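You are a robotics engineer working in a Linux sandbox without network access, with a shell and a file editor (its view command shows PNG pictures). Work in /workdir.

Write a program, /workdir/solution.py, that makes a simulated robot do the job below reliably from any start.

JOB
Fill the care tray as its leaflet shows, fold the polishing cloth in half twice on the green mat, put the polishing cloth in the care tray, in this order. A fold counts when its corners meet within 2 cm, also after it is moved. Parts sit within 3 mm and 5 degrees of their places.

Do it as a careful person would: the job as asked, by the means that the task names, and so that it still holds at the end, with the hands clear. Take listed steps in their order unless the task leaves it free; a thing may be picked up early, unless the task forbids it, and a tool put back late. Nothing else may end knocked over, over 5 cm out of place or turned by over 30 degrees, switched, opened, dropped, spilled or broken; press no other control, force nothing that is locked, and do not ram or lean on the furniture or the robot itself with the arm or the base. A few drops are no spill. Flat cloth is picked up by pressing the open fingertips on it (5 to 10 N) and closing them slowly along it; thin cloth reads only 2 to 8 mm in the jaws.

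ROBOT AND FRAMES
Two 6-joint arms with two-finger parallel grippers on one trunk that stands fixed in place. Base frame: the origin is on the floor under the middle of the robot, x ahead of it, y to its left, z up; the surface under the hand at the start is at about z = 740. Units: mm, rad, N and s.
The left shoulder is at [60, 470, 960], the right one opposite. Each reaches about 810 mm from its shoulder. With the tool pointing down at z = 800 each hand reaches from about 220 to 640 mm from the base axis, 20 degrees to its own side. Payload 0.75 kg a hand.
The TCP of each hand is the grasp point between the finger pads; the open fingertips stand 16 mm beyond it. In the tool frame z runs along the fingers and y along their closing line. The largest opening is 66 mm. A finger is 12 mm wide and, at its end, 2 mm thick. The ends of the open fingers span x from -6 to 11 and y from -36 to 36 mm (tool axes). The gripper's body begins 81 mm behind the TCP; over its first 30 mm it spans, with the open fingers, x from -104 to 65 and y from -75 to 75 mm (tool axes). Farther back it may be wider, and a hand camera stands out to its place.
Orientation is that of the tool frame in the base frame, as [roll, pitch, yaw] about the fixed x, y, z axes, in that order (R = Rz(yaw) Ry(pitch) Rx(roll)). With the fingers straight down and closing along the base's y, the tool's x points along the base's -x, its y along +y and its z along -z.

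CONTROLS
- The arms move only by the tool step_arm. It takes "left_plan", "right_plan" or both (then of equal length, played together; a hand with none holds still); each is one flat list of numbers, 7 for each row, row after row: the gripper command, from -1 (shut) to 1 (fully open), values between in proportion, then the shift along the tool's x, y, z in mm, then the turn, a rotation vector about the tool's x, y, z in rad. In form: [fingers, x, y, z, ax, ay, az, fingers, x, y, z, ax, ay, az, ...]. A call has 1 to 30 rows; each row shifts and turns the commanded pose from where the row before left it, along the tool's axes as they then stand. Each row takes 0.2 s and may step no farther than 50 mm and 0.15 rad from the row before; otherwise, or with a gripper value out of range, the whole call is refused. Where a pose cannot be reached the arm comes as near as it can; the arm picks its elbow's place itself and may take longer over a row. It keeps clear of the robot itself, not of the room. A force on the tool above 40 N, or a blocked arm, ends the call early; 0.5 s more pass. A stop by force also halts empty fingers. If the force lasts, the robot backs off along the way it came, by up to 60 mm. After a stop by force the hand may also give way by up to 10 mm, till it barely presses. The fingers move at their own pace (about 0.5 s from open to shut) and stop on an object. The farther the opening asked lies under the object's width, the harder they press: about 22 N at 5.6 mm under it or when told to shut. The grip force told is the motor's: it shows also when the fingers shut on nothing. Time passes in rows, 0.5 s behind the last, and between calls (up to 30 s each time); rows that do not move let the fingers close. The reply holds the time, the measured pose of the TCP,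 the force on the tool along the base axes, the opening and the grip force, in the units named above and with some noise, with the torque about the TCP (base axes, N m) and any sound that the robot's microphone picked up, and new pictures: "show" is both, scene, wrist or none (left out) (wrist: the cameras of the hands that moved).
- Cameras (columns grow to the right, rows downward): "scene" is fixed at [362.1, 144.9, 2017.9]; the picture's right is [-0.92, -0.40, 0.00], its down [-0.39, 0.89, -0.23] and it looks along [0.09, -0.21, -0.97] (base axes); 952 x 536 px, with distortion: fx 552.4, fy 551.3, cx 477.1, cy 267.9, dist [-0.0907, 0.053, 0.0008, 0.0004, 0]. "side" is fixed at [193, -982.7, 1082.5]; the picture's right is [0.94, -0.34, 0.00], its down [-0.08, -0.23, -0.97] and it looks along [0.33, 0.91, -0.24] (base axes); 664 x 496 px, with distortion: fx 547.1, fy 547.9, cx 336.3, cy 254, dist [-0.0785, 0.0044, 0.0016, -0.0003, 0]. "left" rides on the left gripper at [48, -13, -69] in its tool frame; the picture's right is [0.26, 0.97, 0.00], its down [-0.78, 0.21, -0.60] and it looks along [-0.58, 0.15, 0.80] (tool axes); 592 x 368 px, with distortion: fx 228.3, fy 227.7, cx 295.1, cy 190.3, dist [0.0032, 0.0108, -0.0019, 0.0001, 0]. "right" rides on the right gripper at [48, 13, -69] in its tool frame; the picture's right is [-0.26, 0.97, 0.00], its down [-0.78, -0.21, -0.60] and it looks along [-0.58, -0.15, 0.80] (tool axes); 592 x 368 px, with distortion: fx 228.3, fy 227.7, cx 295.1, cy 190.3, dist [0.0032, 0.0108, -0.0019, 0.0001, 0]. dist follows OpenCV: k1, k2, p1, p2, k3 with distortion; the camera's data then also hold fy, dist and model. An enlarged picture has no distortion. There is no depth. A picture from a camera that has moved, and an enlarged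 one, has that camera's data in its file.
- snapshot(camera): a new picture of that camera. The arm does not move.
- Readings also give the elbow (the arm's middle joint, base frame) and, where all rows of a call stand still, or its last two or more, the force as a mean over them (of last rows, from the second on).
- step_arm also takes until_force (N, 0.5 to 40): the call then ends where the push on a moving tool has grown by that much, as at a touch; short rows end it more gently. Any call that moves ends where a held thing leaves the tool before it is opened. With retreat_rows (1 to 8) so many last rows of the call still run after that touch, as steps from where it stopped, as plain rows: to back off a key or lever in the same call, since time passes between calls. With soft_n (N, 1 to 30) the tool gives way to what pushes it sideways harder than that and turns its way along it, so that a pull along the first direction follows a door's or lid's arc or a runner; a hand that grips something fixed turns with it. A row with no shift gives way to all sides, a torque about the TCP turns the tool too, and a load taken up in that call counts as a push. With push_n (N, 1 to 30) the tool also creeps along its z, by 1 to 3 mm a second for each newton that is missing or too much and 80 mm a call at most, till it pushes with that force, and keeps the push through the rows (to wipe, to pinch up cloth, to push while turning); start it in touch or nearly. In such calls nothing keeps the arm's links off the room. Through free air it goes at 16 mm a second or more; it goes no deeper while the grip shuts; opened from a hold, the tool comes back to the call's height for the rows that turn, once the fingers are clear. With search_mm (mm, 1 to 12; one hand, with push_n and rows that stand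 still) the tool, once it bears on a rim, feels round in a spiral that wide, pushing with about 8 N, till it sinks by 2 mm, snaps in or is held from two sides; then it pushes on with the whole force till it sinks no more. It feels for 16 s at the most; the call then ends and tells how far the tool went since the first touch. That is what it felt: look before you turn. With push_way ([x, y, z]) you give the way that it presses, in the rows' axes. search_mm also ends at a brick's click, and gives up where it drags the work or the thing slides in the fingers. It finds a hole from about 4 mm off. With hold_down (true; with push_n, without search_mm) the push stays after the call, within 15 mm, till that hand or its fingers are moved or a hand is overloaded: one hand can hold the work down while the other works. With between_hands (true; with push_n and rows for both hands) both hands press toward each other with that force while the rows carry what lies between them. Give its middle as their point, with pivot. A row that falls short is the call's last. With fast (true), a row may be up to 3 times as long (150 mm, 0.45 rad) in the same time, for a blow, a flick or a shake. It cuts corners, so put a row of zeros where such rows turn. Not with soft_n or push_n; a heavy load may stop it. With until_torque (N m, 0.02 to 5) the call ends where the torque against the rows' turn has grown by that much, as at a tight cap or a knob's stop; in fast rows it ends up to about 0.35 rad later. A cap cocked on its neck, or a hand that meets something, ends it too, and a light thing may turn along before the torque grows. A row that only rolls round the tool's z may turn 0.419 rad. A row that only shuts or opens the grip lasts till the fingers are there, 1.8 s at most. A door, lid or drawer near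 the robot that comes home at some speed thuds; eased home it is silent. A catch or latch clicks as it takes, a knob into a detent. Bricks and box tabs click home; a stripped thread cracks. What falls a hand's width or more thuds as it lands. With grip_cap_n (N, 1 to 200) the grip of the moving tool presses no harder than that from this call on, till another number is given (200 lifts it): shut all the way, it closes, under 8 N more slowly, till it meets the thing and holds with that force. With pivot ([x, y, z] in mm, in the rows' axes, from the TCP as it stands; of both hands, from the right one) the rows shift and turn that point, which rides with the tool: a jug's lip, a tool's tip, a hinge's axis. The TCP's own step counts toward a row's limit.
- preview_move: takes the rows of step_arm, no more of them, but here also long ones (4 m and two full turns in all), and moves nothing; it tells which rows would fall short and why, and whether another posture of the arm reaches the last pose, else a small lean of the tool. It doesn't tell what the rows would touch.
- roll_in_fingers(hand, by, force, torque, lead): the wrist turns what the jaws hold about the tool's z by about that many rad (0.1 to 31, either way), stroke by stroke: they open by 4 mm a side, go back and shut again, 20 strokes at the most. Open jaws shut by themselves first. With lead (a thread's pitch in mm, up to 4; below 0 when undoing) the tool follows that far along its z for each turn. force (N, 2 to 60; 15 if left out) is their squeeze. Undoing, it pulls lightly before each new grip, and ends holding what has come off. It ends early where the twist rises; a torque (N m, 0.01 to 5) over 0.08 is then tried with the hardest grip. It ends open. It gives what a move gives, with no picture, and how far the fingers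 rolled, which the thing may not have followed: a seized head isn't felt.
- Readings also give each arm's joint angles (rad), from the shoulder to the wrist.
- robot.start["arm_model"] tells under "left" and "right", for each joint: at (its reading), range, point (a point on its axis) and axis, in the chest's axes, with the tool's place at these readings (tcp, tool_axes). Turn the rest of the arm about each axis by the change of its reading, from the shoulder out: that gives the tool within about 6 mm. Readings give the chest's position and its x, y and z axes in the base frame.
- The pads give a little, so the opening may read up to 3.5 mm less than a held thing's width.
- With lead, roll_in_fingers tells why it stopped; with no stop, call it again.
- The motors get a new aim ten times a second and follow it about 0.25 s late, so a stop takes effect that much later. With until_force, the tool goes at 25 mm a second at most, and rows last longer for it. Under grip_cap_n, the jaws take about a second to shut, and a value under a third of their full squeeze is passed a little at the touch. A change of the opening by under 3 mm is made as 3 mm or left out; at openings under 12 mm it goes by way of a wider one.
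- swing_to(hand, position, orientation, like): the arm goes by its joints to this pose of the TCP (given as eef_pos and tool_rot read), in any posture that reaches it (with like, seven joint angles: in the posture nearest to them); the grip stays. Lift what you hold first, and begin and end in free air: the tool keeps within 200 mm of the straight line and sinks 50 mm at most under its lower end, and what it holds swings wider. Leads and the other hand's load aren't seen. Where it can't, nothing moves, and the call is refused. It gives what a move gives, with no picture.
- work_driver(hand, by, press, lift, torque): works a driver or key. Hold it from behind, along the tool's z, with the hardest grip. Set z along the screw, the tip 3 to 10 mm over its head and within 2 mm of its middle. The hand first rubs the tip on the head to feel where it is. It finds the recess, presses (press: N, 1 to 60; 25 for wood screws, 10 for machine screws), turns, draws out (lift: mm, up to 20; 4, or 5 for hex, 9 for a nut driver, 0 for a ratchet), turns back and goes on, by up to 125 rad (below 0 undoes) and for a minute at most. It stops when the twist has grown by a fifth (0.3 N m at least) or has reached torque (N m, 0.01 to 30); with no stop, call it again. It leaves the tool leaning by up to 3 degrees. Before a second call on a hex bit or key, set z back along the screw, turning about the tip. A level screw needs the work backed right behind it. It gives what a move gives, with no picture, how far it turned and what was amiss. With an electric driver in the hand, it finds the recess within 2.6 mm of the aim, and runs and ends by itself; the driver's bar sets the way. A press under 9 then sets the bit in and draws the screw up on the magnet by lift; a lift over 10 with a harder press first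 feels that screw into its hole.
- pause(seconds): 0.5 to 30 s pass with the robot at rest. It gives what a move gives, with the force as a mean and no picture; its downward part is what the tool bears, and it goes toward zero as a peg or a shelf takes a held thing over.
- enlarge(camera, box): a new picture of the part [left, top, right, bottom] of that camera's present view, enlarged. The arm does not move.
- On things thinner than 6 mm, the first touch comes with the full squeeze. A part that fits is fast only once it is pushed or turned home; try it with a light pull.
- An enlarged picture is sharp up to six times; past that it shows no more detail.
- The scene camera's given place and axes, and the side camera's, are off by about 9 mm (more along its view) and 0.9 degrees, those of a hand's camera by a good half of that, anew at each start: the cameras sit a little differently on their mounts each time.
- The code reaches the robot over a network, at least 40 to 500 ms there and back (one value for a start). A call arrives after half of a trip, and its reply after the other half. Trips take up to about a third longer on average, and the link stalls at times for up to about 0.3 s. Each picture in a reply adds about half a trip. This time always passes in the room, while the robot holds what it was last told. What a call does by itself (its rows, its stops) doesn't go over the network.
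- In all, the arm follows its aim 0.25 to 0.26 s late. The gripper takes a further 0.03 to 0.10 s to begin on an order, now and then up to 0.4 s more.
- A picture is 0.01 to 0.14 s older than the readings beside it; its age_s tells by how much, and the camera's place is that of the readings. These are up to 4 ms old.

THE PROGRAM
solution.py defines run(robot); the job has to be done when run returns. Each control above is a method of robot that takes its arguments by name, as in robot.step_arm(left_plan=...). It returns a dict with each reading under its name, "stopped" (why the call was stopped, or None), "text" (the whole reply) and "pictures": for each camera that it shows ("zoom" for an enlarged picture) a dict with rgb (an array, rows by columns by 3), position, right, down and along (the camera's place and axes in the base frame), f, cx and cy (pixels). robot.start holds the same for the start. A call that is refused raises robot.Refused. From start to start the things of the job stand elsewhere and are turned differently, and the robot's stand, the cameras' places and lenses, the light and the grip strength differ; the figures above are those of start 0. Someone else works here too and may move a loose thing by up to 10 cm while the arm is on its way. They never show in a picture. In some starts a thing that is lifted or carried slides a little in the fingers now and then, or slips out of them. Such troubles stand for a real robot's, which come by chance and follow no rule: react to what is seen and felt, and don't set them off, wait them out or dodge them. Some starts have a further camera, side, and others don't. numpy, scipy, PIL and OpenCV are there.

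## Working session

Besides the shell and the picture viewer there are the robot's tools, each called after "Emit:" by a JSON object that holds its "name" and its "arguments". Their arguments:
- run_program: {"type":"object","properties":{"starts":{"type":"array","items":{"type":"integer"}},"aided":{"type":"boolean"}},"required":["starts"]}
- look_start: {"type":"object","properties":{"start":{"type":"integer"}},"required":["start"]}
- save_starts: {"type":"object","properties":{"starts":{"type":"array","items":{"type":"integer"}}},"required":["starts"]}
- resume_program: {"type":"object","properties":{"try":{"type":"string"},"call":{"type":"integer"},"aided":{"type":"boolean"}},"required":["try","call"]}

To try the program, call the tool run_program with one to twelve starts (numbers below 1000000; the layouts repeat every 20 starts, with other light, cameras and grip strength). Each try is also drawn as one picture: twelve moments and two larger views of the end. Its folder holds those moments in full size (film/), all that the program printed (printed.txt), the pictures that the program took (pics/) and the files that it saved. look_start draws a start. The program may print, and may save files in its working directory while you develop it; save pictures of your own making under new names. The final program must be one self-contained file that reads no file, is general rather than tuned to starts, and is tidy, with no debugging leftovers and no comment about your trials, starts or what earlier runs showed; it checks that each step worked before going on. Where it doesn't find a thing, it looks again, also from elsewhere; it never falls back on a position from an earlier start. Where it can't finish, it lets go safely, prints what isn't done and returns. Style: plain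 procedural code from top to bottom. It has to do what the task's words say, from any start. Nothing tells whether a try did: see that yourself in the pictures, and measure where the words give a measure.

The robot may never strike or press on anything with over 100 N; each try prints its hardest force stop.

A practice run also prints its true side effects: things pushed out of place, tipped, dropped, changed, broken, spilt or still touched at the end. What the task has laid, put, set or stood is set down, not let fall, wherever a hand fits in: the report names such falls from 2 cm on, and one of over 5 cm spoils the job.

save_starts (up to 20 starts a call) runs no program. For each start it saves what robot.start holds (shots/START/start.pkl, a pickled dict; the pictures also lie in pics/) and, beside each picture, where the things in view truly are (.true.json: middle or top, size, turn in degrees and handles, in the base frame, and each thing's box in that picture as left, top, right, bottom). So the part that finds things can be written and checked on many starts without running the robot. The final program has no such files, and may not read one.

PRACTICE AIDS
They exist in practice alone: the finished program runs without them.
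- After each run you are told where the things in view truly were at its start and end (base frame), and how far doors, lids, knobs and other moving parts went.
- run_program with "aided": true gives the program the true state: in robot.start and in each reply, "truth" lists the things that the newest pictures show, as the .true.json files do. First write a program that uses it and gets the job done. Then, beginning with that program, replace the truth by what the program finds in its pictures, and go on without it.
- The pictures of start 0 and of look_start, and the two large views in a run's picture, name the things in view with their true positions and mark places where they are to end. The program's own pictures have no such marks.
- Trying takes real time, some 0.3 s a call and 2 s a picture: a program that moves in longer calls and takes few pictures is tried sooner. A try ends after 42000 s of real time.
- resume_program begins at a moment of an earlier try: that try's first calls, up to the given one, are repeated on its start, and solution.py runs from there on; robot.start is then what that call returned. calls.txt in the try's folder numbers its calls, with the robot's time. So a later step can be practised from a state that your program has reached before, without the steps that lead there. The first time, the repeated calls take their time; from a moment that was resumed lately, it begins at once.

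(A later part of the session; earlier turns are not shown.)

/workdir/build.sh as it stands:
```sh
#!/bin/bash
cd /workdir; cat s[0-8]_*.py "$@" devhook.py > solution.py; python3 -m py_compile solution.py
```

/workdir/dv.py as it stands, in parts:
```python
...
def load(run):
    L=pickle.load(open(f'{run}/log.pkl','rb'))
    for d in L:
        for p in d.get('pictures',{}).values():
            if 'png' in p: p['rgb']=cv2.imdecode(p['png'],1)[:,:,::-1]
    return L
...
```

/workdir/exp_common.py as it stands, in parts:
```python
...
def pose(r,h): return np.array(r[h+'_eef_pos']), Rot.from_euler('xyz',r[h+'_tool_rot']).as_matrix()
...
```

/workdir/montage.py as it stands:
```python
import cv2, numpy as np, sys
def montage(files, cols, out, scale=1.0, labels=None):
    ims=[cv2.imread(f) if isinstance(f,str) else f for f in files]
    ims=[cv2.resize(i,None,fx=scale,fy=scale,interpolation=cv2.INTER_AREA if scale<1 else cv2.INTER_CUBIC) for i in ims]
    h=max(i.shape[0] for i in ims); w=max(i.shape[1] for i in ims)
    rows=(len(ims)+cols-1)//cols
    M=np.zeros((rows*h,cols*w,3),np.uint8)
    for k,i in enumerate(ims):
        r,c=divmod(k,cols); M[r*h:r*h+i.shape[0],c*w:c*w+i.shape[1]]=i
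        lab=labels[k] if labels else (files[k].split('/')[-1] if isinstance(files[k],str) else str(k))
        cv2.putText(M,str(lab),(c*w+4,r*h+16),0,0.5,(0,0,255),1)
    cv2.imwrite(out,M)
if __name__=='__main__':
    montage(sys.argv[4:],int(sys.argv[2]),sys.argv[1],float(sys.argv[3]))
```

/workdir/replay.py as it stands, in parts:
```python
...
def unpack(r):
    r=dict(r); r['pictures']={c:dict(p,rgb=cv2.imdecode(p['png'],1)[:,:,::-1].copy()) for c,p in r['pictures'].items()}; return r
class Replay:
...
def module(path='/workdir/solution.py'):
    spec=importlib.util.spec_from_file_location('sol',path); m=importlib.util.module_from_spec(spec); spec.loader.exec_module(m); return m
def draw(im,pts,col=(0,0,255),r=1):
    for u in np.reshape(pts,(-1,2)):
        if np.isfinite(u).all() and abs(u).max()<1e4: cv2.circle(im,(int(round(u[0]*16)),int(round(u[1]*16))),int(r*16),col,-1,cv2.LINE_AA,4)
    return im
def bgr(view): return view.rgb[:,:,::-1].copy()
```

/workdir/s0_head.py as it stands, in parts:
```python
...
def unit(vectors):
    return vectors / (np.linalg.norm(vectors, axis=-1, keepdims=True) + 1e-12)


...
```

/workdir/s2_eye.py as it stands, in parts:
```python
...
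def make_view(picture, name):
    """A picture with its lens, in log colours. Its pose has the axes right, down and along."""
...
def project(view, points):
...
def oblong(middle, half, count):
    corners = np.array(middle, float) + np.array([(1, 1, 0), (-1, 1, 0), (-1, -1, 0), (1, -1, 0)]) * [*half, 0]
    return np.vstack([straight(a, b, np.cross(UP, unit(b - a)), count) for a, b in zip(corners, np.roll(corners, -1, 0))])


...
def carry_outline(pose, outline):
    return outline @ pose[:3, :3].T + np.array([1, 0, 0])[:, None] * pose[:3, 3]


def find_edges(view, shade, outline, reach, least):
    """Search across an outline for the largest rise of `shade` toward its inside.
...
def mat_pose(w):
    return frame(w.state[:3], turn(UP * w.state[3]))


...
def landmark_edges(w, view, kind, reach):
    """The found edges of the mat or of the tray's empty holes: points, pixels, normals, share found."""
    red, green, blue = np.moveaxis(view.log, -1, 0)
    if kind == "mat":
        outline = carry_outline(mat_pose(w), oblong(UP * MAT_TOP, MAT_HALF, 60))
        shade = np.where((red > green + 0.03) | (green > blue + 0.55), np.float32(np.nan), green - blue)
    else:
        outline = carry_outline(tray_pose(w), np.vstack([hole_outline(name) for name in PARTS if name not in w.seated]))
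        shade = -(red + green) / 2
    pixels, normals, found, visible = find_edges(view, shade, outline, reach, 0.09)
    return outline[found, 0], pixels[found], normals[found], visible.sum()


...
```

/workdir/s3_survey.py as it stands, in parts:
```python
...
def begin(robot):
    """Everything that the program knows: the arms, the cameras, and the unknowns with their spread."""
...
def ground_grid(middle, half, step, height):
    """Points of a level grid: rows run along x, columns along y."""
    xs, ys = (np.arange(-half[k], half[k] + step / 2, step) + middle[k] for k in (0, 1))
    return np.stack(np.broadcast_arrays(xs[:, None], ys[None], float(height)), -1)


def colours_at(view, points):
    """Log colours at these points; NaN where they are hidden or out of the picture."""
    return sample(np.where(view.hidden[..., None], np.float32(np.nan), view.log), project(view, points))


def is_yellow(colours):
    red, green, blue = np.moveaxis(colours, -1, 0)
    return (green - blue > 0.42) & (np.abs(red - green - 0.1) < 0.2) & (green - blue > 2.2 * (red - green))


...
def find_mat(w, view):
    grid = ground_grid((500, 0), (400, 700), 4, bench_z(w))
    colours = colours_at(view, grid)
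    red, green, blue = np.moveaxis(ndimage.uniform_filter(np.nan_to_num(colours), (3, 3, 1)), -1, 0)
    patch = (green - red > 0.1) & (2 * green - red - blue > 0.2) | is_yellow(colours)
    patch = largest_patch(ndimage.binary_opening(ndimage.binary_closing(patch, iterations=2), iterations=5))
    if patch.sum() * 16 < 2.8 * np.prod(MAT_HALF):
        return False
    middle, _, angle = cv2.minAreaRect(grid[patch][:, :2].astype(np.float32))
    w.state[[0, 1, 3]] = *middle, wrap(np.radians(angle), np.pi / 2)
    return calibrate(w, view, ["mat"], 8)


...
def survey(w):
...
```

Emit:
{"name": "run_program", "arguments": {"starts": [2], "aided": true}}

```text
start 2: the program ran to its end; ended at 48 s after 26 calls; force stops 0; side effects: none; picture: runs/007_start2/film.png
truly, at the start (base frame, mm): polish tin middle [659.0, 257.0, 758.0], turned -84.0 degrees; oil bottle middle [431.0, 317.0, 784.0], turned -110.0 degrees; wax brush middle [576.0, 201.0, 781.0], turned 81.0 degrees; beech touch up pen middle [500.0, 220.0, 792.0], turned -90.0 degrees; white touch up pen middle [500.0, 300.0, 792.0], turned -90.0 degrees; beech filler stick middle [585.0, 294.0, 770.0], turned -67.0 degrees; white filler stick middle [360.0, 213.0, 770.0], turned 85.0 degrees; polishing cloth middle [479.0, -26.0, 745.0], its own corners [[321.0, 93.0, 743.0], [353.0, -183.0, 743.0], [636.0, -136.0, 743.0], [608.0, 118.0, 743.0]], 94% lying open; green mat top [470.0, -15.0, 742.0], turned -90.0 degrees; care tray top [526.0, -320.0, 744.0], turned -90.0 degrees; care tray middle [470.0, -320.0, 755.0], turned -90.0 degrees; small drawer box middle [570.0, 580.0, 762.0], turned -90.0 degrees
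truly, at the end (base frame, mm): polish tin middle [659.0, 257.0, 758.0], turned -84.0 degrees; oil bottle middle [431.0, 317.0, 784.0], turned -110.0 degrees; wax brush middle [576.0, 201.0, 781.0], turned 81.0 degrees; beech touch up pen middle [500.0, 220.0, 792.0], turned -90.0 degrees; white touch up pen middle [500.0, 300.0, 792.0], turned -90.0 degrees; beech filler stick middle [585.0, 294.0, 770.0], turned -67.0 degrees; white filler stick middle [360.0, 213.0, 770.0], turned 85.0 degrees; polishing cloth middle [479.0, -26.0, 745.0], its own corners [[321.0, 93.0, 743.0], [353.0, -183.0, 743.0], [636.0, -136.0, 743.0], [608.0, 118.0, 743.0]], 94% lying open; green mat top [470.0, -15.0, 742.0], turned -90.0 degrees; care tray top [526.0, -320.0, 744.0], turned -90.0 degrees; riser side middle [365.0, -630.0, 780.0], turned 90.0 degrees; riser divider middle [435.0, -630.0, 780.0], turned 90.0 degrees; riser side middle [505.0, -630.0, 780.0], turned 90.0 degrees; small drawer box middle [570.0, 580.0, 762.0], turned -90.0 degrees; care tray middle [470.0, -320.0, 755.0], turned -90.0 degrees; small drawer box middle [760.0, 580.0, 762.0], turned -90.0 degrees
scene ['mat'] True [0.   0.17 2.07] [-0.12  0.03  0.02]
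scene ['holes'] True [-0.03 -4.01  1.09] [ 0.49  0.06 -0.2 ]
left ['mat'] True [-1.72  4.81  1.28] [ 0.25  0.94 -2.38]
left ['mat'] False [0. 0. 0.] [0. 0. 0.]
left ['mat'] True [-0.29  0.16 -0.28] [-0.13  0.06 -0.14]
left ['mat'] False [0. 0. 0.] [0. 0. 0.]
left ['mat'] False [0. 0. 0.] [0. 0. 0.]
left ['mat'] False [0. 0. 0.] [0. 0. 0.]
left ['mat'] False [0. 0. 0.] [0. 0. 0.]
left ['mat'] False [0. 0. 0.] [0. 0. 0.]
left ['mat'] True [ 0.37 -2.22 -0.08] [-0.08 -0.12  0.24]
left ['mat'] False [0. 0. 0.] [0. 0. 0.]
Traceback (most recent call last):
  File "solution.py", line 732, in run
    try: _run(lg)
         ~~~~^^^^
  File "solution.py", line 695, in run
    survey(w)
    ~~~~~~^^^
  File "solution.py", line 684, in survey
    calibrate_arm(w, hand)
    ~~~~~~~~~~~~~^^^^^^^^^
  File "solution.py", line 670, in calibrate_arm
    raise Stuck(f"the {hand} camera could not make out the mat")
<run_path>.Stuck: the left camera could not make out the mat
cpu 1.5
```

```bash
cd /workdir && cat > d1.py <<'EOF'
import sys
from replay import *
m=module(); R=Replay(int(sys.argv[1])); ims=[]
cal=m.calibrate
def calibrate(w,view,kinds,reach):
    im=bgr(view); im[view.hidden]//=2
    outline=m.carry_outline(m.mat_pose(w), m.oblong(m.UP*m.MAT_TOP,m.MAT_HALF,60))
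    draw(im,m.project(view,outline[:,0]),(255,0,0),1)
    p,px,n,vis=m.landmark_edges(w,view,'mat',reach)
    draw(im,px,(0,0,255),1)
    ok=cal(w,view,kinds,reach)
    p,px,n,vis=m.landmark_edges(w,view,'mat',2)
    print(view.name,ok,len(p),vis)
    draw(im,px,(0,255,255),1)
    if view.name!='scene': ims.append(im)
    return ok
m.calibrate=calibrate
try:
    w=m.begin(R); m.survey(w)
except (End,m.Stuck) as e: print(e)
montage(ims[:9],3,'v/a.png')
EOF
python3 d1.py 7
```

```text
scene True 215 234
scene True 24 26
left True 99 146
left False 53 146
left True 68 83
left False 63 170
left False 52 119
left False 40 114
left False 37 95
left False 25 94
left True 21 21
left False 45 107
the left camera could not make out the mat
```

View /workdir/v/a.png

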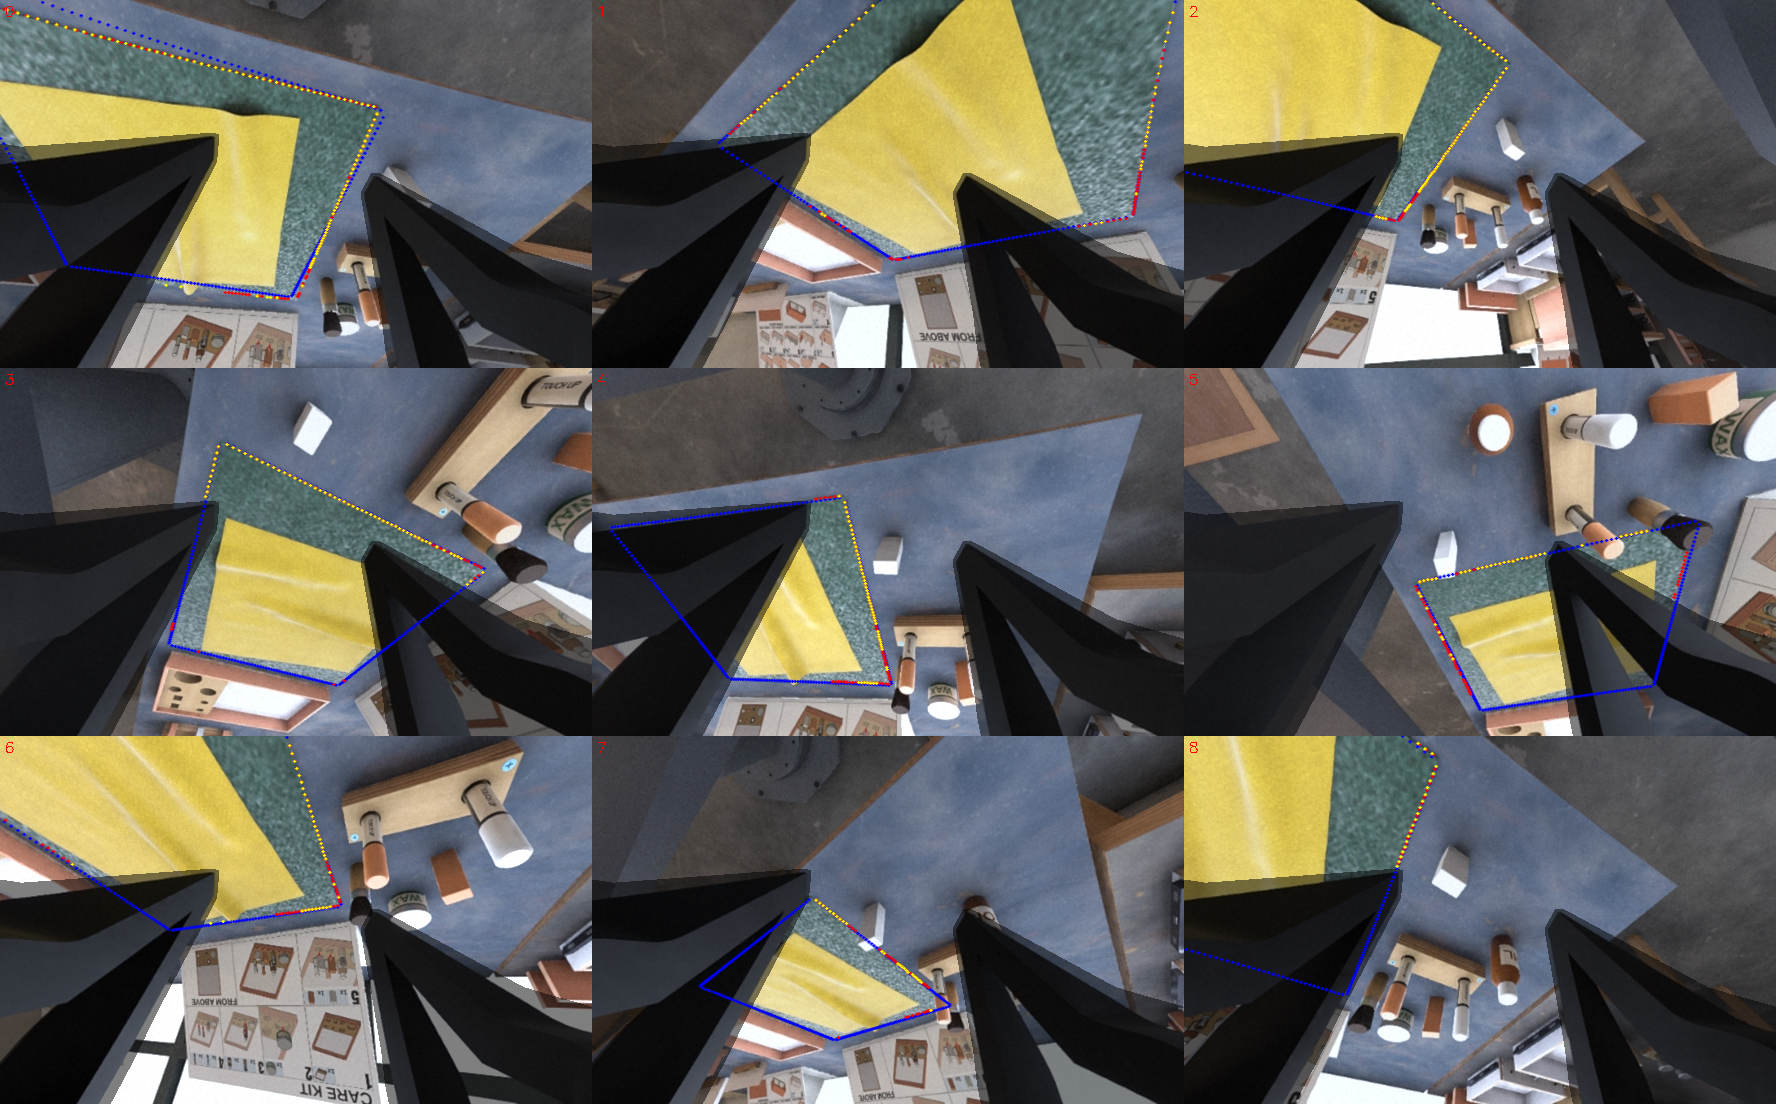

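```bash
cd /workdir && python3 montage.py v/a.png 4 0.75 $(for i in $(seq 0 19); do echo shots/$i/pics/000_right.png; done)
```

```text
(no output)
```

View /workdir/v/a.png

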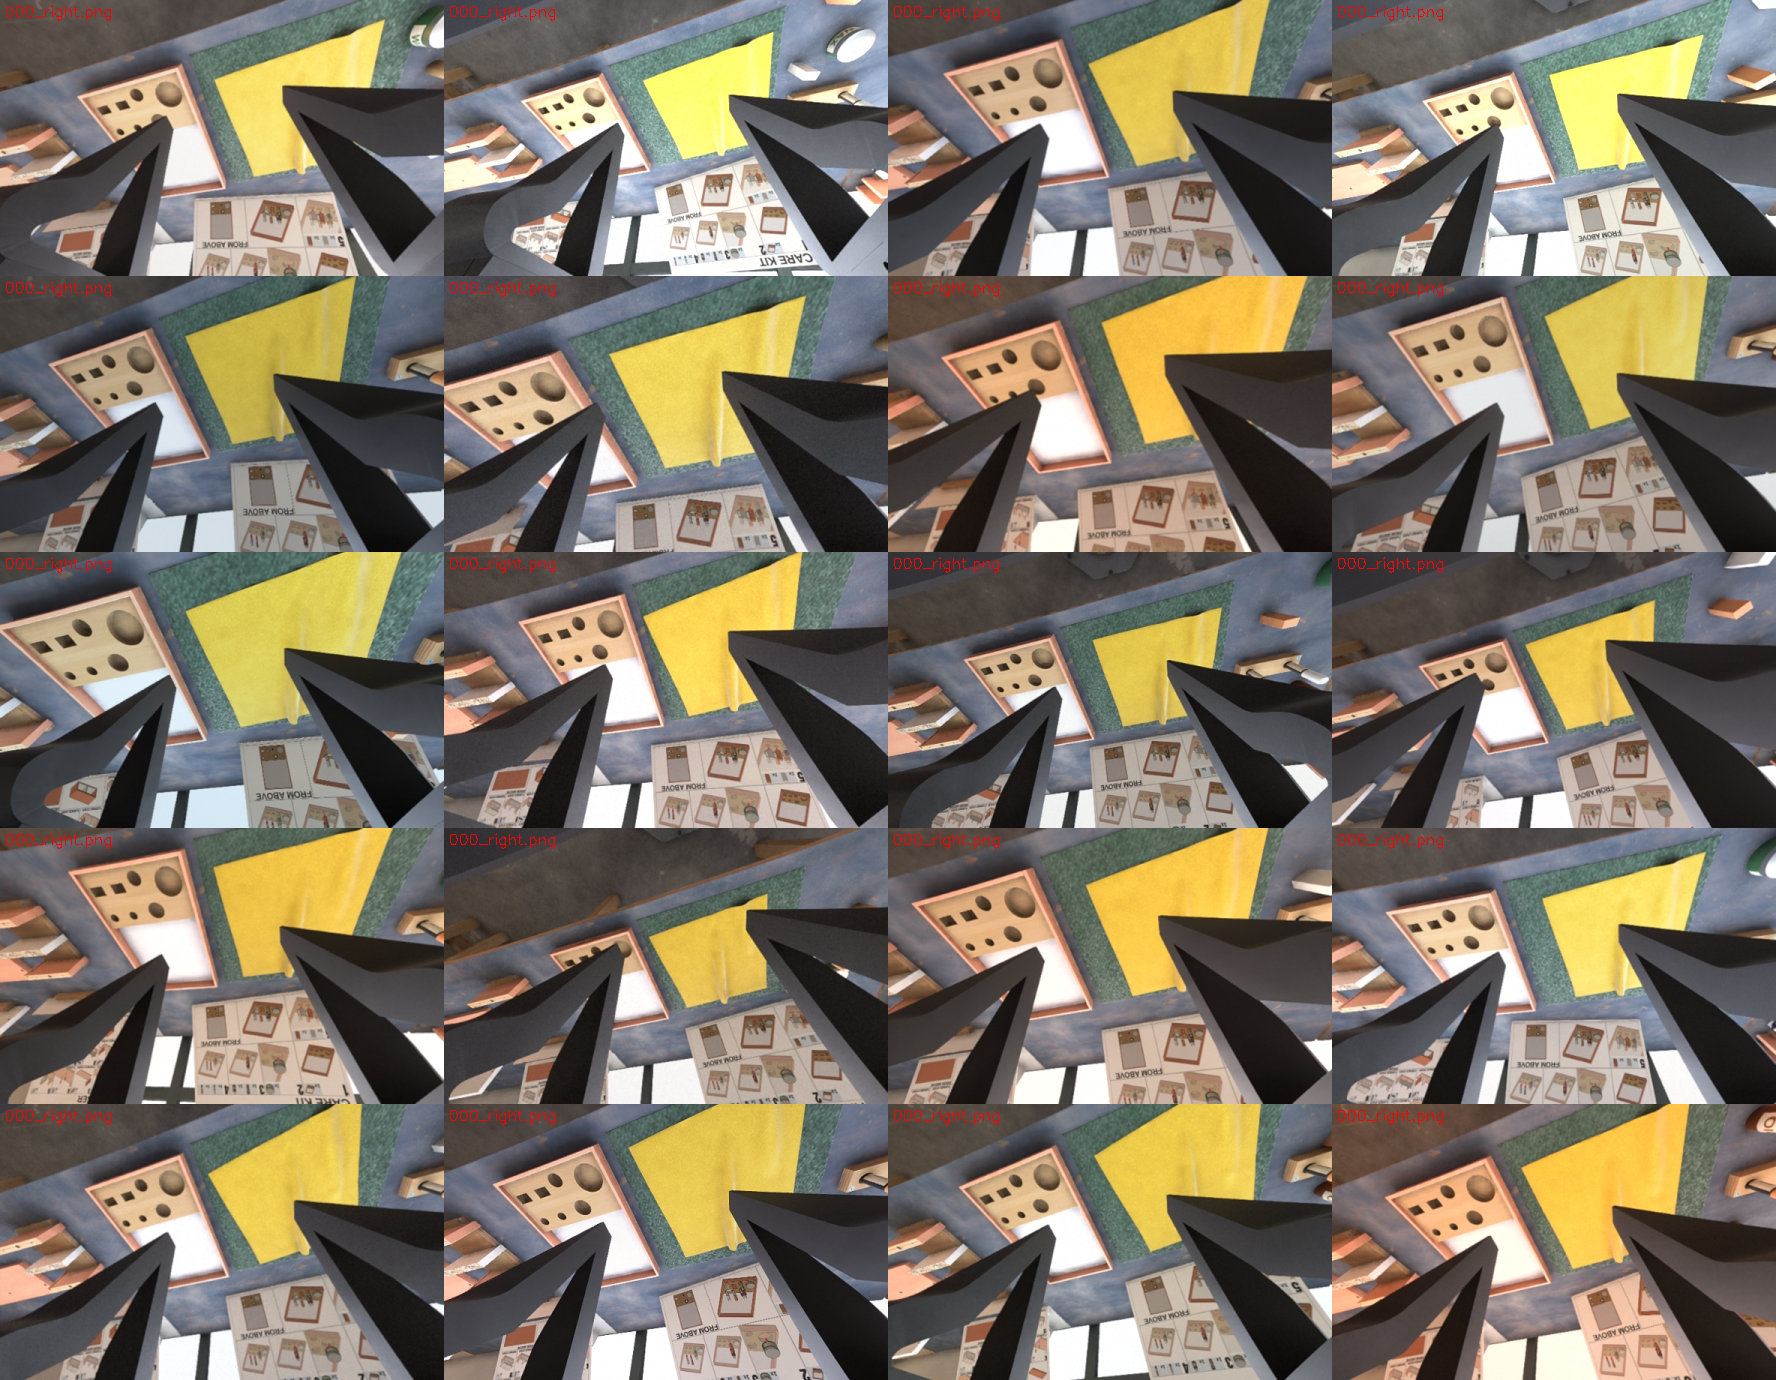

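```bash
cd /workdir && cat > d2.py <<'EOF'
import sys
from replay import *
m=module(); R=Replay(7); ims=[]
P=[unpack(x[2])['pictures']['left'] for x in R.log if x[0]=='snapshot' and x[1]['camera']=='left']
for k in (1,3,5):
    v=m.make_view(P[k],'left'); r,g,b=np.moveaxis(v.log,-1,0)
    for s in (g-b,g-(r+b)/2,g-0.3*r-0.7*b):
        ims.append(cv2.cvtColor(np.clip(128+s*500,0,255).astype(np.uint8),cv2.COLOR_GRAY2BGR))
montage(ims,3,'v/a.png')
EOF
python3 d2.py
```

```text
(no output)
```

View /workdir/v/a.png

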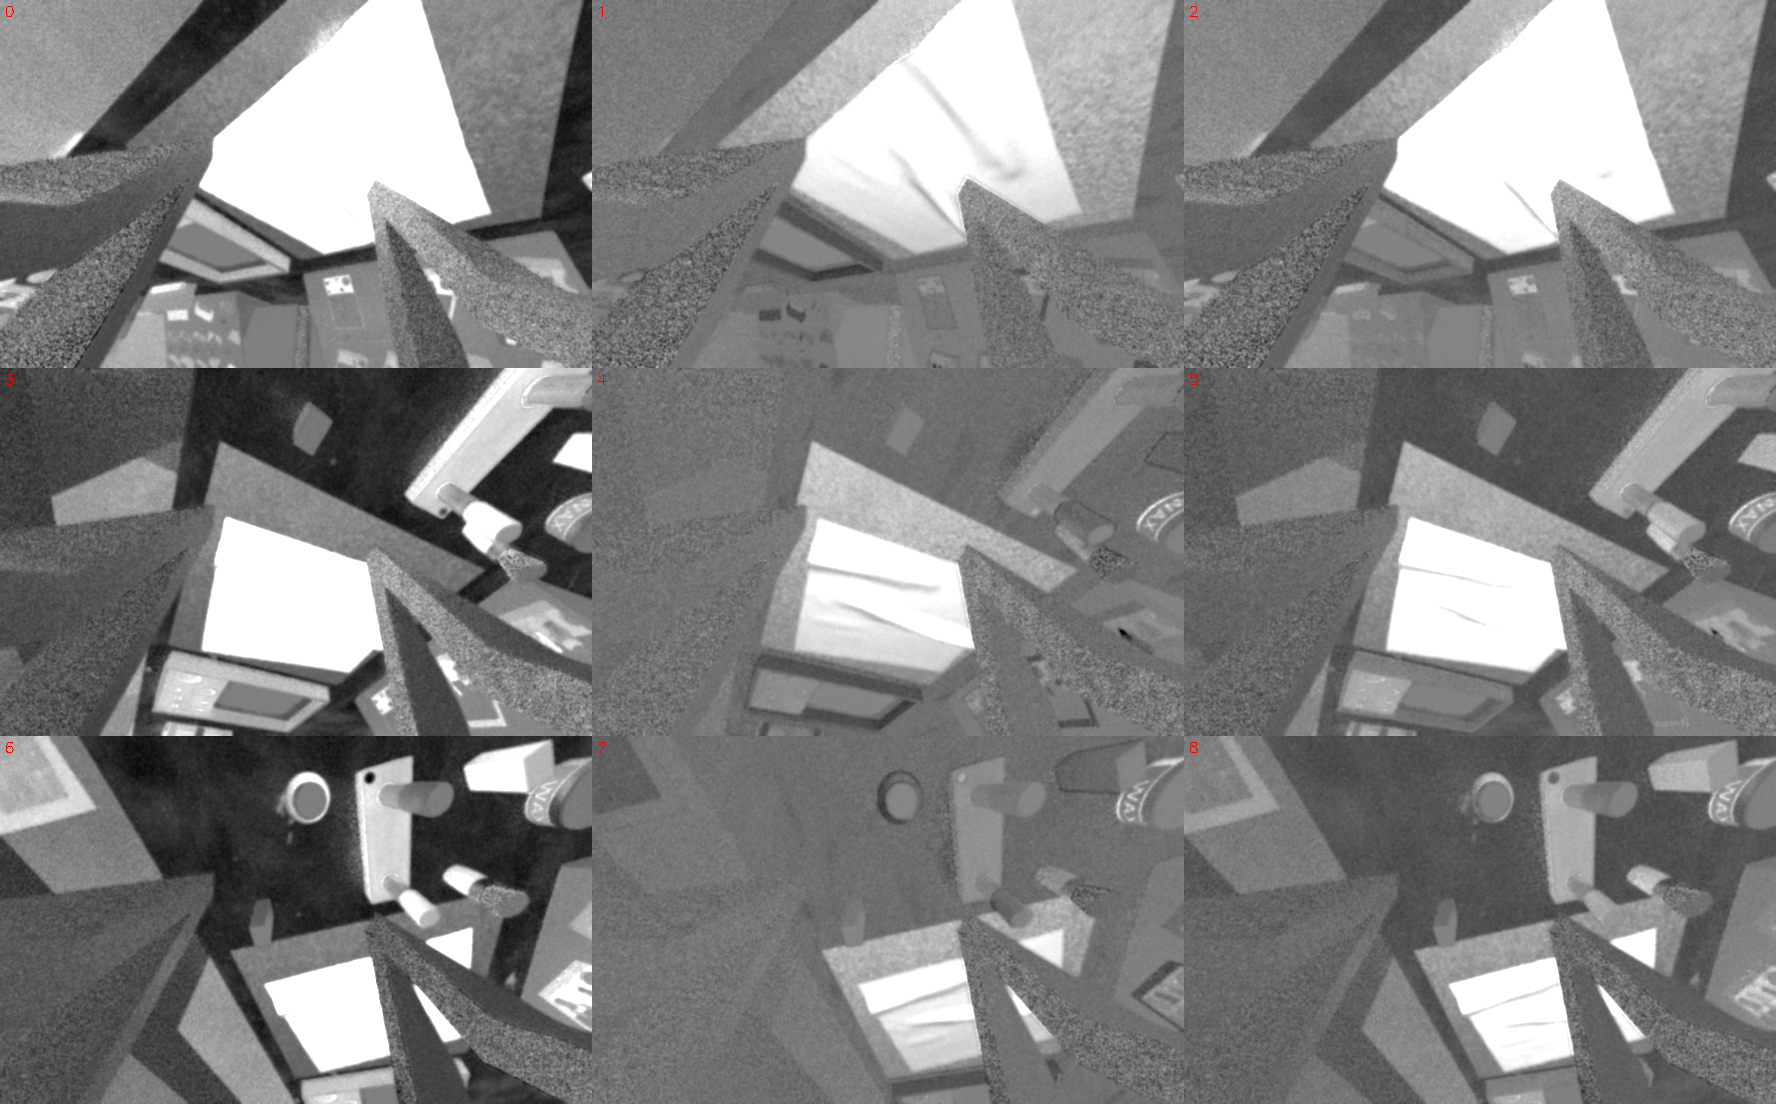

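```bash
cd /workdir && cat > d3.py <<'EOF'
import sys,json
from replay import *
m=module()
rows={}
for s in range(20):
    st=pickle.load(open(f'shots/{s}/start.pkl','rb'))
    T=json.load(open(f'shots/{s}/pics/000_scene.true.json'))
    if s==0: print(str(T)[:600])
    T=T if isinstance(T,list) else T['things']
    mat=[t for t in T if t['name']=='green mat'][0]['top']
    mx,my=mat[:2]
    for cam in ('scene','right'):
        v=m.make_view(st['pictures'][cam],cam); v.pose=v.told
        pts={'bench':m.ground_grid((mx,my-450),(120,12),4,740),'bench2':m.ground_grid((mx-195,my),(4,150),4,740),
             'cloth':m.ground_grid((mx-40,my-70),(40,40),4,743),'bay':m.ground_grid((mx+56,my-305),(50,50),4,744),
             'insert':m.ground_grid((mx-100,my-320),(30,50),4,762),'mat':m.ground_grid((mx-160,my),(5,100),4,742)}
        out=[]
        for k,p in pts.items():
            c=np.nanmedian(m.colours_at(v,p).reshape(-1,3),0)
            out.append(f'{k} {c[1]:.1f} {c[0]-c[1]:+.2f} {c[2]-c[1]:+.2f}')
        rows.setdefault(cam,[]).append(f'{s:2d} '+' | '.join(out))
for cam in rows: print(cam); print('\n'.join(rows[cam]))
EOF
python3 d3.py 2>&1 | grep -v -i warn
```

```text
  c=np.nanmedian(m.colours_at(v,p).reshape(-1,3),0)
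{'time_s': 0.0, 'things': [{'name': 'polish tin', 'centre': [408.0, 77.0, 759.0], 'size': [51.0, 51.0, 36.0], 'yaw': 51.0, 'tilt': 3, 'foot_top_z': [739.0, 779.0], 'box': [463, 344, 485, 367]}, {'name': 'oil bottle', 'centre': [417.0, 250.0, 784.0], 'size': [32.0, 32.0, 88.0], 'yaw': 156.0, 'tilt': 0, 'foot_top_z': [740.0, 828.0], 'box': [430, 419, 447, 435]}, {'name': 'wax brush', 'centre': [477.0, 109.0, 781.0], 'size': [27.0, 27.0, 82.0], 'yaw': 90.0, 'tilt': 0, 'foot_top_z': [740.0, 822.0], 'box': [433, 349, 446, 362]}, {'name': 'beech touch up pen', 'centre': [550.0, 120.0, 792.0], 'size'
scene
 0 bench 4.7 -0.01 +0.09 | bench2 4.7 -0.07 +0.13 | cloth 5.3 +0.14 -0.88 | bay 5.6 -0.02 +0.02 | insert 4.9 +0.14 -0.18 | mat 4.6 -0.23 -0.07
 1 bench 4.7 +0.07 +0.01 | bench2 4.7 +0.01 +0.06 | cloth 5.3 +0.22 -0.93 | bay 5.6 +0.01 -0.02 | insert 4.1 +0.08 -0.03 | mat 4.6 -0.15 -0.14
 2 bench 4.7 -0.01 +0.12 | bench2 4.7 -0.04 +0.14 | cloth 5.2 +0.17 -0.87 | bay 5.5 +0.02 +0.04 | insert 4.2 +0.01 +0.06 | mat 4.6 -0.20 -0.07
 3 bench 4.8 -0.03 +0.10 | bench2 4.2 -0.00 +0.03 | cloth 5.3 +0.15 -0.88 | bay 5.6 +0.00 +0.00 | insert 5.2 +0.16 -0.24 | mat 4.2 -0.00 +0.04
 4 bench 4.7 -0.03 +0.11 | bench2 4.3 +0.04 -0.05 | cloth 4.3 -0.01 +0.04 | bay 5.6 -0.00 +0.00 | insert 5.2 +0.15 -0.24 | mat 4.7 -0.08 +0.14
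 5 bench 4.8 +0.16 -0.01 | bench2 4.5 -0.17 +0.06 | cloth 5.1 +0.13 -0.85 | bay 5.5 -0.02 +0.06 | insert 5.1 +0.14 -0.21 | mat 4.4 -0.18 -0.19
 6 bench 4.8 -0.02 +0.10 | bench2 4.8 -0.05 +0.12 | cloth 5.3 +0.16 -0.88 | bay 5.6 +0.01 +0.01 | insert 4.3 -0.01 +0.05 | mat 4.6 -0.20 -0.11
 7 bench 4.8 +0.05 +0.06 | bench2 4.9 -0.02 +0.12 | cloth 5.4 +0.14 -0.81 | bay 5.3 +0.02 +0.00 | insert 5.3 +0.19 -0.26 | mat 4.8 -0.17 -0.11
 8 bench 4.7 -0.03 +0.10 | bench2 4.6 -0.03 +0.10 | cloth 4.2 +0.02 -0.03 | bay 5.6 -0.01 +0.03 | insert 5.1 +0.15 -0.26 | mat 4.5 -0.22 -0.08
 9 bench 4.6 -0.00 +0.10 | bench2 4.6 -0.05 +0.11 | cloth 4.2 +0.02 +0.03 | bay 5.5 +0.03 +0.02 | insert 5.2 +0.19 -0.26 | mat 4.6 -0.16 -0.24
10 bench 4.8 -0.02 +0.12 | bench2 4.7 -0.04 +0.12 | cloth 4.2 +0.02 +0.05 | bay 5.6 +0.00 -0.00 | insert 5.2 +0.18 -0.23 | mat 4.6 -0.21 -0.07
11 bench 4.8 -0.04 +0.10 | bench2 4.3 +0.10 -0.07 | cloth 4.8 +0.10 -0.46 | bay 5.5 -0.01 +0.02 | insert 4.7 +0.11 -0.08 | mat 4.6 -0.15 +0.00
12 bench 4.5 -0.02 +0.08 | bench2 4.4 -0.17 -0.06 | cloth 5.1 +0.15 -0.92 | bay 5.4 +0.00 +0.03 | insert 4.0 +0.01 +0.00 | mat 5.0 +0.09 -0.76
13 bench 4.6 +0.07 +0.04 | bench2 4.5 +0.04 +0.06 | cloth 5.1 +0.26 -0.96 | bay 5.4 +0.11 -0.01 | insert 5.0 +0.27 -0.33 | mat 4.4 -0.11 -0.15
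14 bench 4.7 +0.00 +0.06 | bench2 4.6 -0.06 +0.08 | cloth 4.2 +0.02 -0.03 | bay 5.5 +0.03 +0.01 | insert 5.1 +0.20 -0.29 | mat 4.5 -0.18 -0.13
15 bench 4.8 -0.04 +0.14 | bench2 4.8 -0.06 +0.15 | cloth 5.3 +0.14 -0.83 | bay 5.6 -0.00 -0.00 | insert 5.3 +0.16 -0.21 | mat 4.7 -0.22 -0.07
16 bench 4.8 -0.05 +0.10 | bench2 4.8 -0.07 +0.12 | cloth 4.3 -0.03 +0.03 | bay 5.6 +0.00 +0.00 | insert 5.2 +0.14 -0.26 | mat 4.6 -0.23 -0.08
17 bench 4.8 -0.01 +0.12 | bench2 4.8 -0.05 +0.14 | cloth 4.3 +0.01 +0.06 | bay 5.5 +0.01 -0.00 | insert 5.2 +0.18 -0.22 | mat 4.6 -0.20 -0.11
18 bench 4.7 +0.01 +0.05 | bench2 4.3 +0.09 -0.09 | cloth 5.3 +0.19 -0.94 | bay 5.6 +0.01 -0.00 | insert 4.2 +0.05 -0.02 | mat 4.7 -0.04 +0.08
19 bench 4.9 -0.03 +0.10 | bench2 4.7 -0.07 +0.12 | cloth 4.3 -0.01 +0.03 | bay 5.6 +0.00 +0.00 | insert 5.2 +0.17 -0.26 | mat 4.6 -0.22 -0.10
right
 0 bench 4.4 +0.03 +0.01 | bench2 5.0 -0.05 +0.11 | cloth 5.5 +0.09 -0.67 | bay 5.5 +0.01 -0.00 | insert 5.4 +0.14 -0.24 | mat 4.9 -0.20 -0.10
 1 bench 5.1 -0.07 +0.13 | bench2 5.0 -0.21 -0.04 | cloth 5.6 +0.00 -0.65 | bay 4.6 -0.01 +0.04 | insert 5.6 +0.00 -0.21 | mat 5.1 -0.23 -0.12
 2 bench 4.3 -0.01 +0.05 | bench2 4.7 -0.16 +0.02 | cloth 5.4 +0.14 -0.82 | bay 5.6 +0.00 +0.00 | insert 5.3 +0.16 -0.22 | mat 4.7 -0.21 -0.07
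 3 bench 4.7 -0.05 +0.08 | bench2 5.2 -0.10 +0.12 | cloth 5.6 +0.00 -0.64 | bay 5.6 -0.00 +0.00 | insert 5.6 +0.01 -0.24 | mat 5.1 -0.25 -0.09
 4 bench 4.7 -0.07 +0.12 | bench2 4.8 -0.10 +0.14 | cloth 5.3 +0.10 -0.84 | bay 4.2 -0.03 +0.06 | insert 5.2 +0.13 -0.21 | mat 4.7 -0.26 -0.06
 5 bench 4.5 +0.14 -0.00 | bench2 4.9 -0.08 +0.15 | cloth 5.4 +0.11 -0.77 | bay 4.4 +0.00 +0.04 | insert 5.3 +0.14 -0.22 | mat 4.8 -0.24 -0.06
 6 bench 4.3 +0.09 -0.04 | bench2 4.8 +0.04 +0.05 | cloth 5.3 +0.24 -0.93 | bay 5.6 +0.00 -0.00 | insert 5.2 +0.25 -0.33 | mat 5.0 +0.17 -0.61
 7 bench 5.1 +0.27 -0.18 | bench2 nan +nan +nan | cloth 5.4 +0.11 -0.76 | bay 5.5 -0.01 +0.00 | insert 5.2 +0.17 -0.25 | mat nan +nan +nan
 8 bench 4.9 -0.07 +0.10 | bench2 4.9 -0.11 +0.14 | cloth 5.4 +0.06 -0.75 | bay 4.3 -0.04 +0.03 | insert 5.3 +0.09 -0.22 | mat 4.7 -0.28 -0.06
 9 bench 4.5 -0.00 +0.07 | bench2 4.9 -0.02 +0.11 | cloth 5.4 +0.14 -0.85 | bay 5.6 +0.00 +0.00 | insert 5.3 +0.18 -0.24 | mat 4.8 -0.19 -0.09
10 bench 5.0 +0.28 -0.14 | bench2 4.4 +0.06 -0.04 | cloth 5.4 +0.13 -0.86 | bay 4.3 -0.00 +0.03 | insert 5.3 +0.15 -0.23 | mat 4.8 -0.08 +0.13
11 bench 4.4 +0.02 +0.04 | bench2 4.8 -0.03 +0.11 | cloth 5.4 +0.16 -0.86 | bay 5.6 -0.00 -0.00 | insert 5.2 +0.18 -0.23 | mat 4.7 -0.17 -0.06
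12 bench 4.8 -0.01 +0.07 | bench2 4.7 -0.16 -0.13 | cloth 5.3 +0.19 -0.90 | bay 5.1 +0.19 -0.06 | insert 5.3 +0.18 -0.09 | mat 4.8 +0.03 -0.32
13 bench 4.3 +0.03 +0.02 | bench2 4.8 -0.04 +0.11 | cloth 5.3 +0.17 -0.84 | bay 5.6 +0.01 -0.01 | insert 4.3 +0.04 -0.01 | mat 4.7 -0.18 -0.12
14 bench 4.8 +0.22 -0.26 | bench2 4.8 +0.03 +0.06 | cloth 5.4 +0.21 -0.93 | bay 5.6 +0.00 -0.03 | insert 5.3 +0.23 -0.30 | mat 4.7 -0.15 -0.14
15 bench 5.0 -0.03 +0.09 | bench2 5.0 -0.06 +0.13 | cloth 5.5 +0.10 -0.72 | bay 4.6 -0.00 +0.06 | insert 5.4 +0.13 -0.21 | mat 4.9 -0.22 -0.07
16 bench 4.9 -0.01 +0.09 | bench2 4.9 -0.05 +0.12 | cloth 5.4 +0.14 -0.86 | bay 5.6 +0.00 +0.00 | insert 5.3 +0.16 -0.23 | mat 4.7 -0.21 -0.11
17 bench 4.9 -0.00 +0.11 | bench2 4.7 -0.15 -0.02 | cloth 5.4 +0.13 -0.80 | bay 4.5 +0.01 +0.07 | insert 5.3 +0.16 -0.22 | mat 5.3 +0.14 -0.84
18 bench 4.8 -0.01 +0.05 | bench2 4.7 -0.18 -0.07 | cloth 5.4 +0.14 -0.88 | bay 5.6 -0.00 +0.00 | insert 5.3 +0.16 -0.27 | mat 5.4 +0.15 -0.90
19 bench 4.9 +0.25 -0.16 | bench2 4.9 +0.09 +0.04 | cloth 5.4 +0.19 -0.94 | bay 5.5 +0.03 -0.06 | insert 5.3 +0.29 -0.32 | mat 4.7 -0.08 -0.18
```

```bash
cd /workdir && python3 - <<'EOF'
s=open('s2_eye.py').read()
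s=s.replace('''        shade = np.where((red > green + 0.03) | (green > blue + 0.55), np.float32(np.nan), green - blue)
''','''        sight = unit(view.pose[:3, 3] - outline[:, 0])
        outline = outline[sight[:, 2] > 0.42]
        shade = np.where(red - blue > 0.25, np.float32(np.nan), green - 0.3 * red - 0.7 * blue)
''').replace("find_edges(view, shade, outline, reach, 0.09)","find_edges(view, shade, outline, reach, 0.05)")
open('s2_eye.py','w').write(s)
s=open('s3_survey.py').read()
s=s.replace("patch = (green - red > 0.1) & (2 * green - red - blue > 0.2) | is_yellow(colours)","patch = 2 * green - red - blue > 0.17")
open('s3_survey.py','w').write(s)
EOF
./build.sh t1.py; python3 d1.py 7
```

```text
scene True 234 236
scene True 31 31
left True 139 146
left True 104 114
left True 83 83
left True 116 157
left True 88 106
left True 102 148
left True 80 93
left True 42 52
left True 21 21
left True 79 143
diverged at 27: step_arm
```

Emit:
{"name": "run_program", "arguments": {"starts": [2], "aided": true}}

```text
start 2: the program ran to its end; ended at 175 s after 111 calls; force stops 0; side effects: none; picture: runs/008_start2/film.png
truly, at the start (base frame, mm): polish tin middle [659.0, 257.0, 758.0], turned -84.0 degrees; oil bottle middle [431.0, 317.0, 784.0], turned -110.0 degrees; wax brush middle [576.0, 201.0, 781.0], turned 81.0 degrees; beech touch up pen middle [500.0, 220.0, 792.0], turned -90.0 degrees; white touch up pen middle [500.0, 300.0, 792.0], turned -90.0 degrees; beech filler stick middle [585.0, 294.0, 770.0], turned -67.0 degrees; white filler stick middle [360.0, 213.0, 770.0], turned 85.0 degrees; polishing cloth middle [479.0, -26.0, 745.0], its own corners [[321.0, 93.0, 743.0], [353.0, -183.0, 743.0], [636.0,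 -136.0, 743.0], [608.0, 118.0, 743.0]], 94% lying open; green mat top [470.0, -15.0, 742.0], turned -90.0 degrees; care tray top [526.0, -320.0, 744.0], turned -90.0 degrees; care tray middle [470.0, -320.0, 755.0], turned -90.0 degrees; small drawer box middle [570.0, 580.0, 762.0], turned -90.0 degrees
truly, at the end (base frame, mm): polish tin middle [659.0, 257.0, 758.0], turned -84.0 degrees; oil bottle middle [431.0, 317.0, 784.0], turned -110.0 degrees; wax brush middle [576.0, 201.0, 781.0], turned 81.0 degrees; beech touch up pen middle [500.0, 220.0, 792.0], turned -90.0 degrees; white touch up pen middle [500.0, 300.0, 792.0], turned -90.0 degrees; beech filler stick middle [585.0, 294.0, 770.0], turned -67.0 degrees; white filler stick middle [360.0, 213.0, 770.0], turned 85.0 degrees; polishing cloth middle [479.0, -26.0, 745.0], its own corners [[321.0, 93.0, 743.0], [353.0, -183.0, 743.0], [636.0, -136.0, 743.0], [608.0, 118.0, 743.0]], 94% lying open; green mat top [470.0, -15.0, 742.0], turned -90.0 degrees; care tray top [526.0, -320.0, 744.0], turned -90.0 degrees; care tray middle [470.0, -320.0, 755.0], turned -90.0 degrees; riser side middle [365.0, -630.0, 780.0], turned 90.0 degrees; riser divider middle [435.0, -630.0, 780.0], turned 90.0 degrees; riser side middle [505.0, -630.0, 780.0], turned 90.0 degrees; small drawer box middle [570.0, 580.0, 762.0], turned -90.0 degrees
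scene ['mat'] True [-0.02  0.13  2.15] [-0.14  0.    0.  ]
scene ['holes'] True [ 0.95 -3.82  0.99] [ 0.49  0.03 -0.12]
left ['mat'] True [0.11 5.49 1.13] [-0.08  0.97 -2.35]
left ['mat'] True [-0.95 -0.73 -1.07] [-0.16 -0.02  0.2 ]
left ['mat'] True [-0.73 -0.44 -0.08] [-0.08 -0.09  0.02]
left ['mat'] True [-0.11 -0.16  0.09] [ 0.07 -0.18 -0.03]
left ['mat'] True [ 0.99 -0.76  0.33] [-0.03  0.   -0.02]
left ['mat'] True [-0.47 -0.12  0.39] [ 0.01 -0.07  0.04]
left ['mat'] True [ 0.3  -0.09  0.04] [-0.03 -0.04 -0.04]
left ['mat'] True [-0.02  0.01 -0.02] [ 0. -0.  0.]
left ['mat'] True [ 0.18 -0.24  0.14] [-0.01 -0.02  0.02]
left ['mat'] True [-0.12  0.04  0.57] [-0.21 -0.07  0.03]
right ['mat'] True [-2.28  2.71 -0.72] [-0.56 -1.98  1.27]
right ['mat'] True [ 0.2  -0.33 -1.55] [-0.06  0.03  0.1 ]
right ['mat', 'holes'] True [-0.48  0.59  1.04] [-0.02 -0.02 -0.17]
right ['mat', 'holes'] True [-0.33 -0.66 -0.34] [0.15 0.01 0.21]
right ['mat', 'holes'] True [ 0.28 -0.62 -0.08] [ 0.03 -0.16 -0.01]
right ['mat', 'holes'] True [ 0.31 -0.29  0.41] [ 0.02 -0.    0.06]
right ['mat', 'holes'] True [ 0.55  0.28 -0.16] [-0.04 -0.16  0.  ]
right ['mat', 'holes'] True [-0.63 -0.34 -0.24] [-0.08  0.16 -0.03]
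right ['mat', 'holes'] True [-0.37 -0.15  0.25] [-0.03 -0.04  0.05]
right ['mat', 'holes'] True [0.1  0.33 0.86] [-0.01 -0.06  0.07]
mat [471.25 -14.83 738.91] 0.18711679182589394 tray [ 470.76 -320.48] 0.2724993716477441 truth [470.0, -15.0, 742.0]
left lens [ 50.89 -12.46 -65.33] [-0.46  0.15 -0.02  0.71  0.39 -2.43  0.04 -0.17  0.16] [ 0.46 -0.71 -0.16 -0.38  0.3  -0.09] [0.04 0.1  0.15]
right lens [ 43.15  12.78 -59.97] [ 0.72  0.22  0.17 -2.26 -0.57  0.08  0.07 -0.38 -0.02] [-0.6   1.11  0.76 -0.26  0.26 -0.14] [-0.11 -0.22  0.  ]
[ 0.38  2.28 -0.34] [2.34 1.89 2.03 2.54 1.79 0.68 1.73] [ 0.14 -0.2   0.1 ] down [2.41 0.45 2.38] up [-0.53 -0.71 -3.48]
[1.06 0.44 0.04] [1.15 1.58 1.98 2.08 1.89 1.11 0.67] [-0.11  0.01  0.39] down [2.52 0.41 4.29] up [-0.27 -0.54 -2.08]
[-0.34  1.77  3.88] [4.28 1.23 1.4  1.79 1.28 1.08 1.41] [-0.01 -0.14  0.2 ] down [-0.03  0.45  0.62] up [-2.98 -1.55 -4.47]
[2.4  0.01 5.39] [5.9  1.57 1.7  1.6  1.53 1.44 1.04] [-0.27 -0.22  0.35] down [3.24 2.18 5.09] up [-0.76 -1.62 -5.56]
[ 2.35 -0.38  5.08] [5.61 1.27 3.49 1.54 1.03 1.26 0.77] [ 0.11 -0.08  0.14] down [ 0.88 -0.22  3.26] up [-2.42 -0.41 -3.63]
[-1.57  1.28  3.36] [3.92 3.63 0.92 1.85 2.21 1.4  1.69] [-0.1   0.37  0.26] down [0.89 1.84 3.53] up [-1.17 -0.63 -5.01]
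cpu 3.1
```

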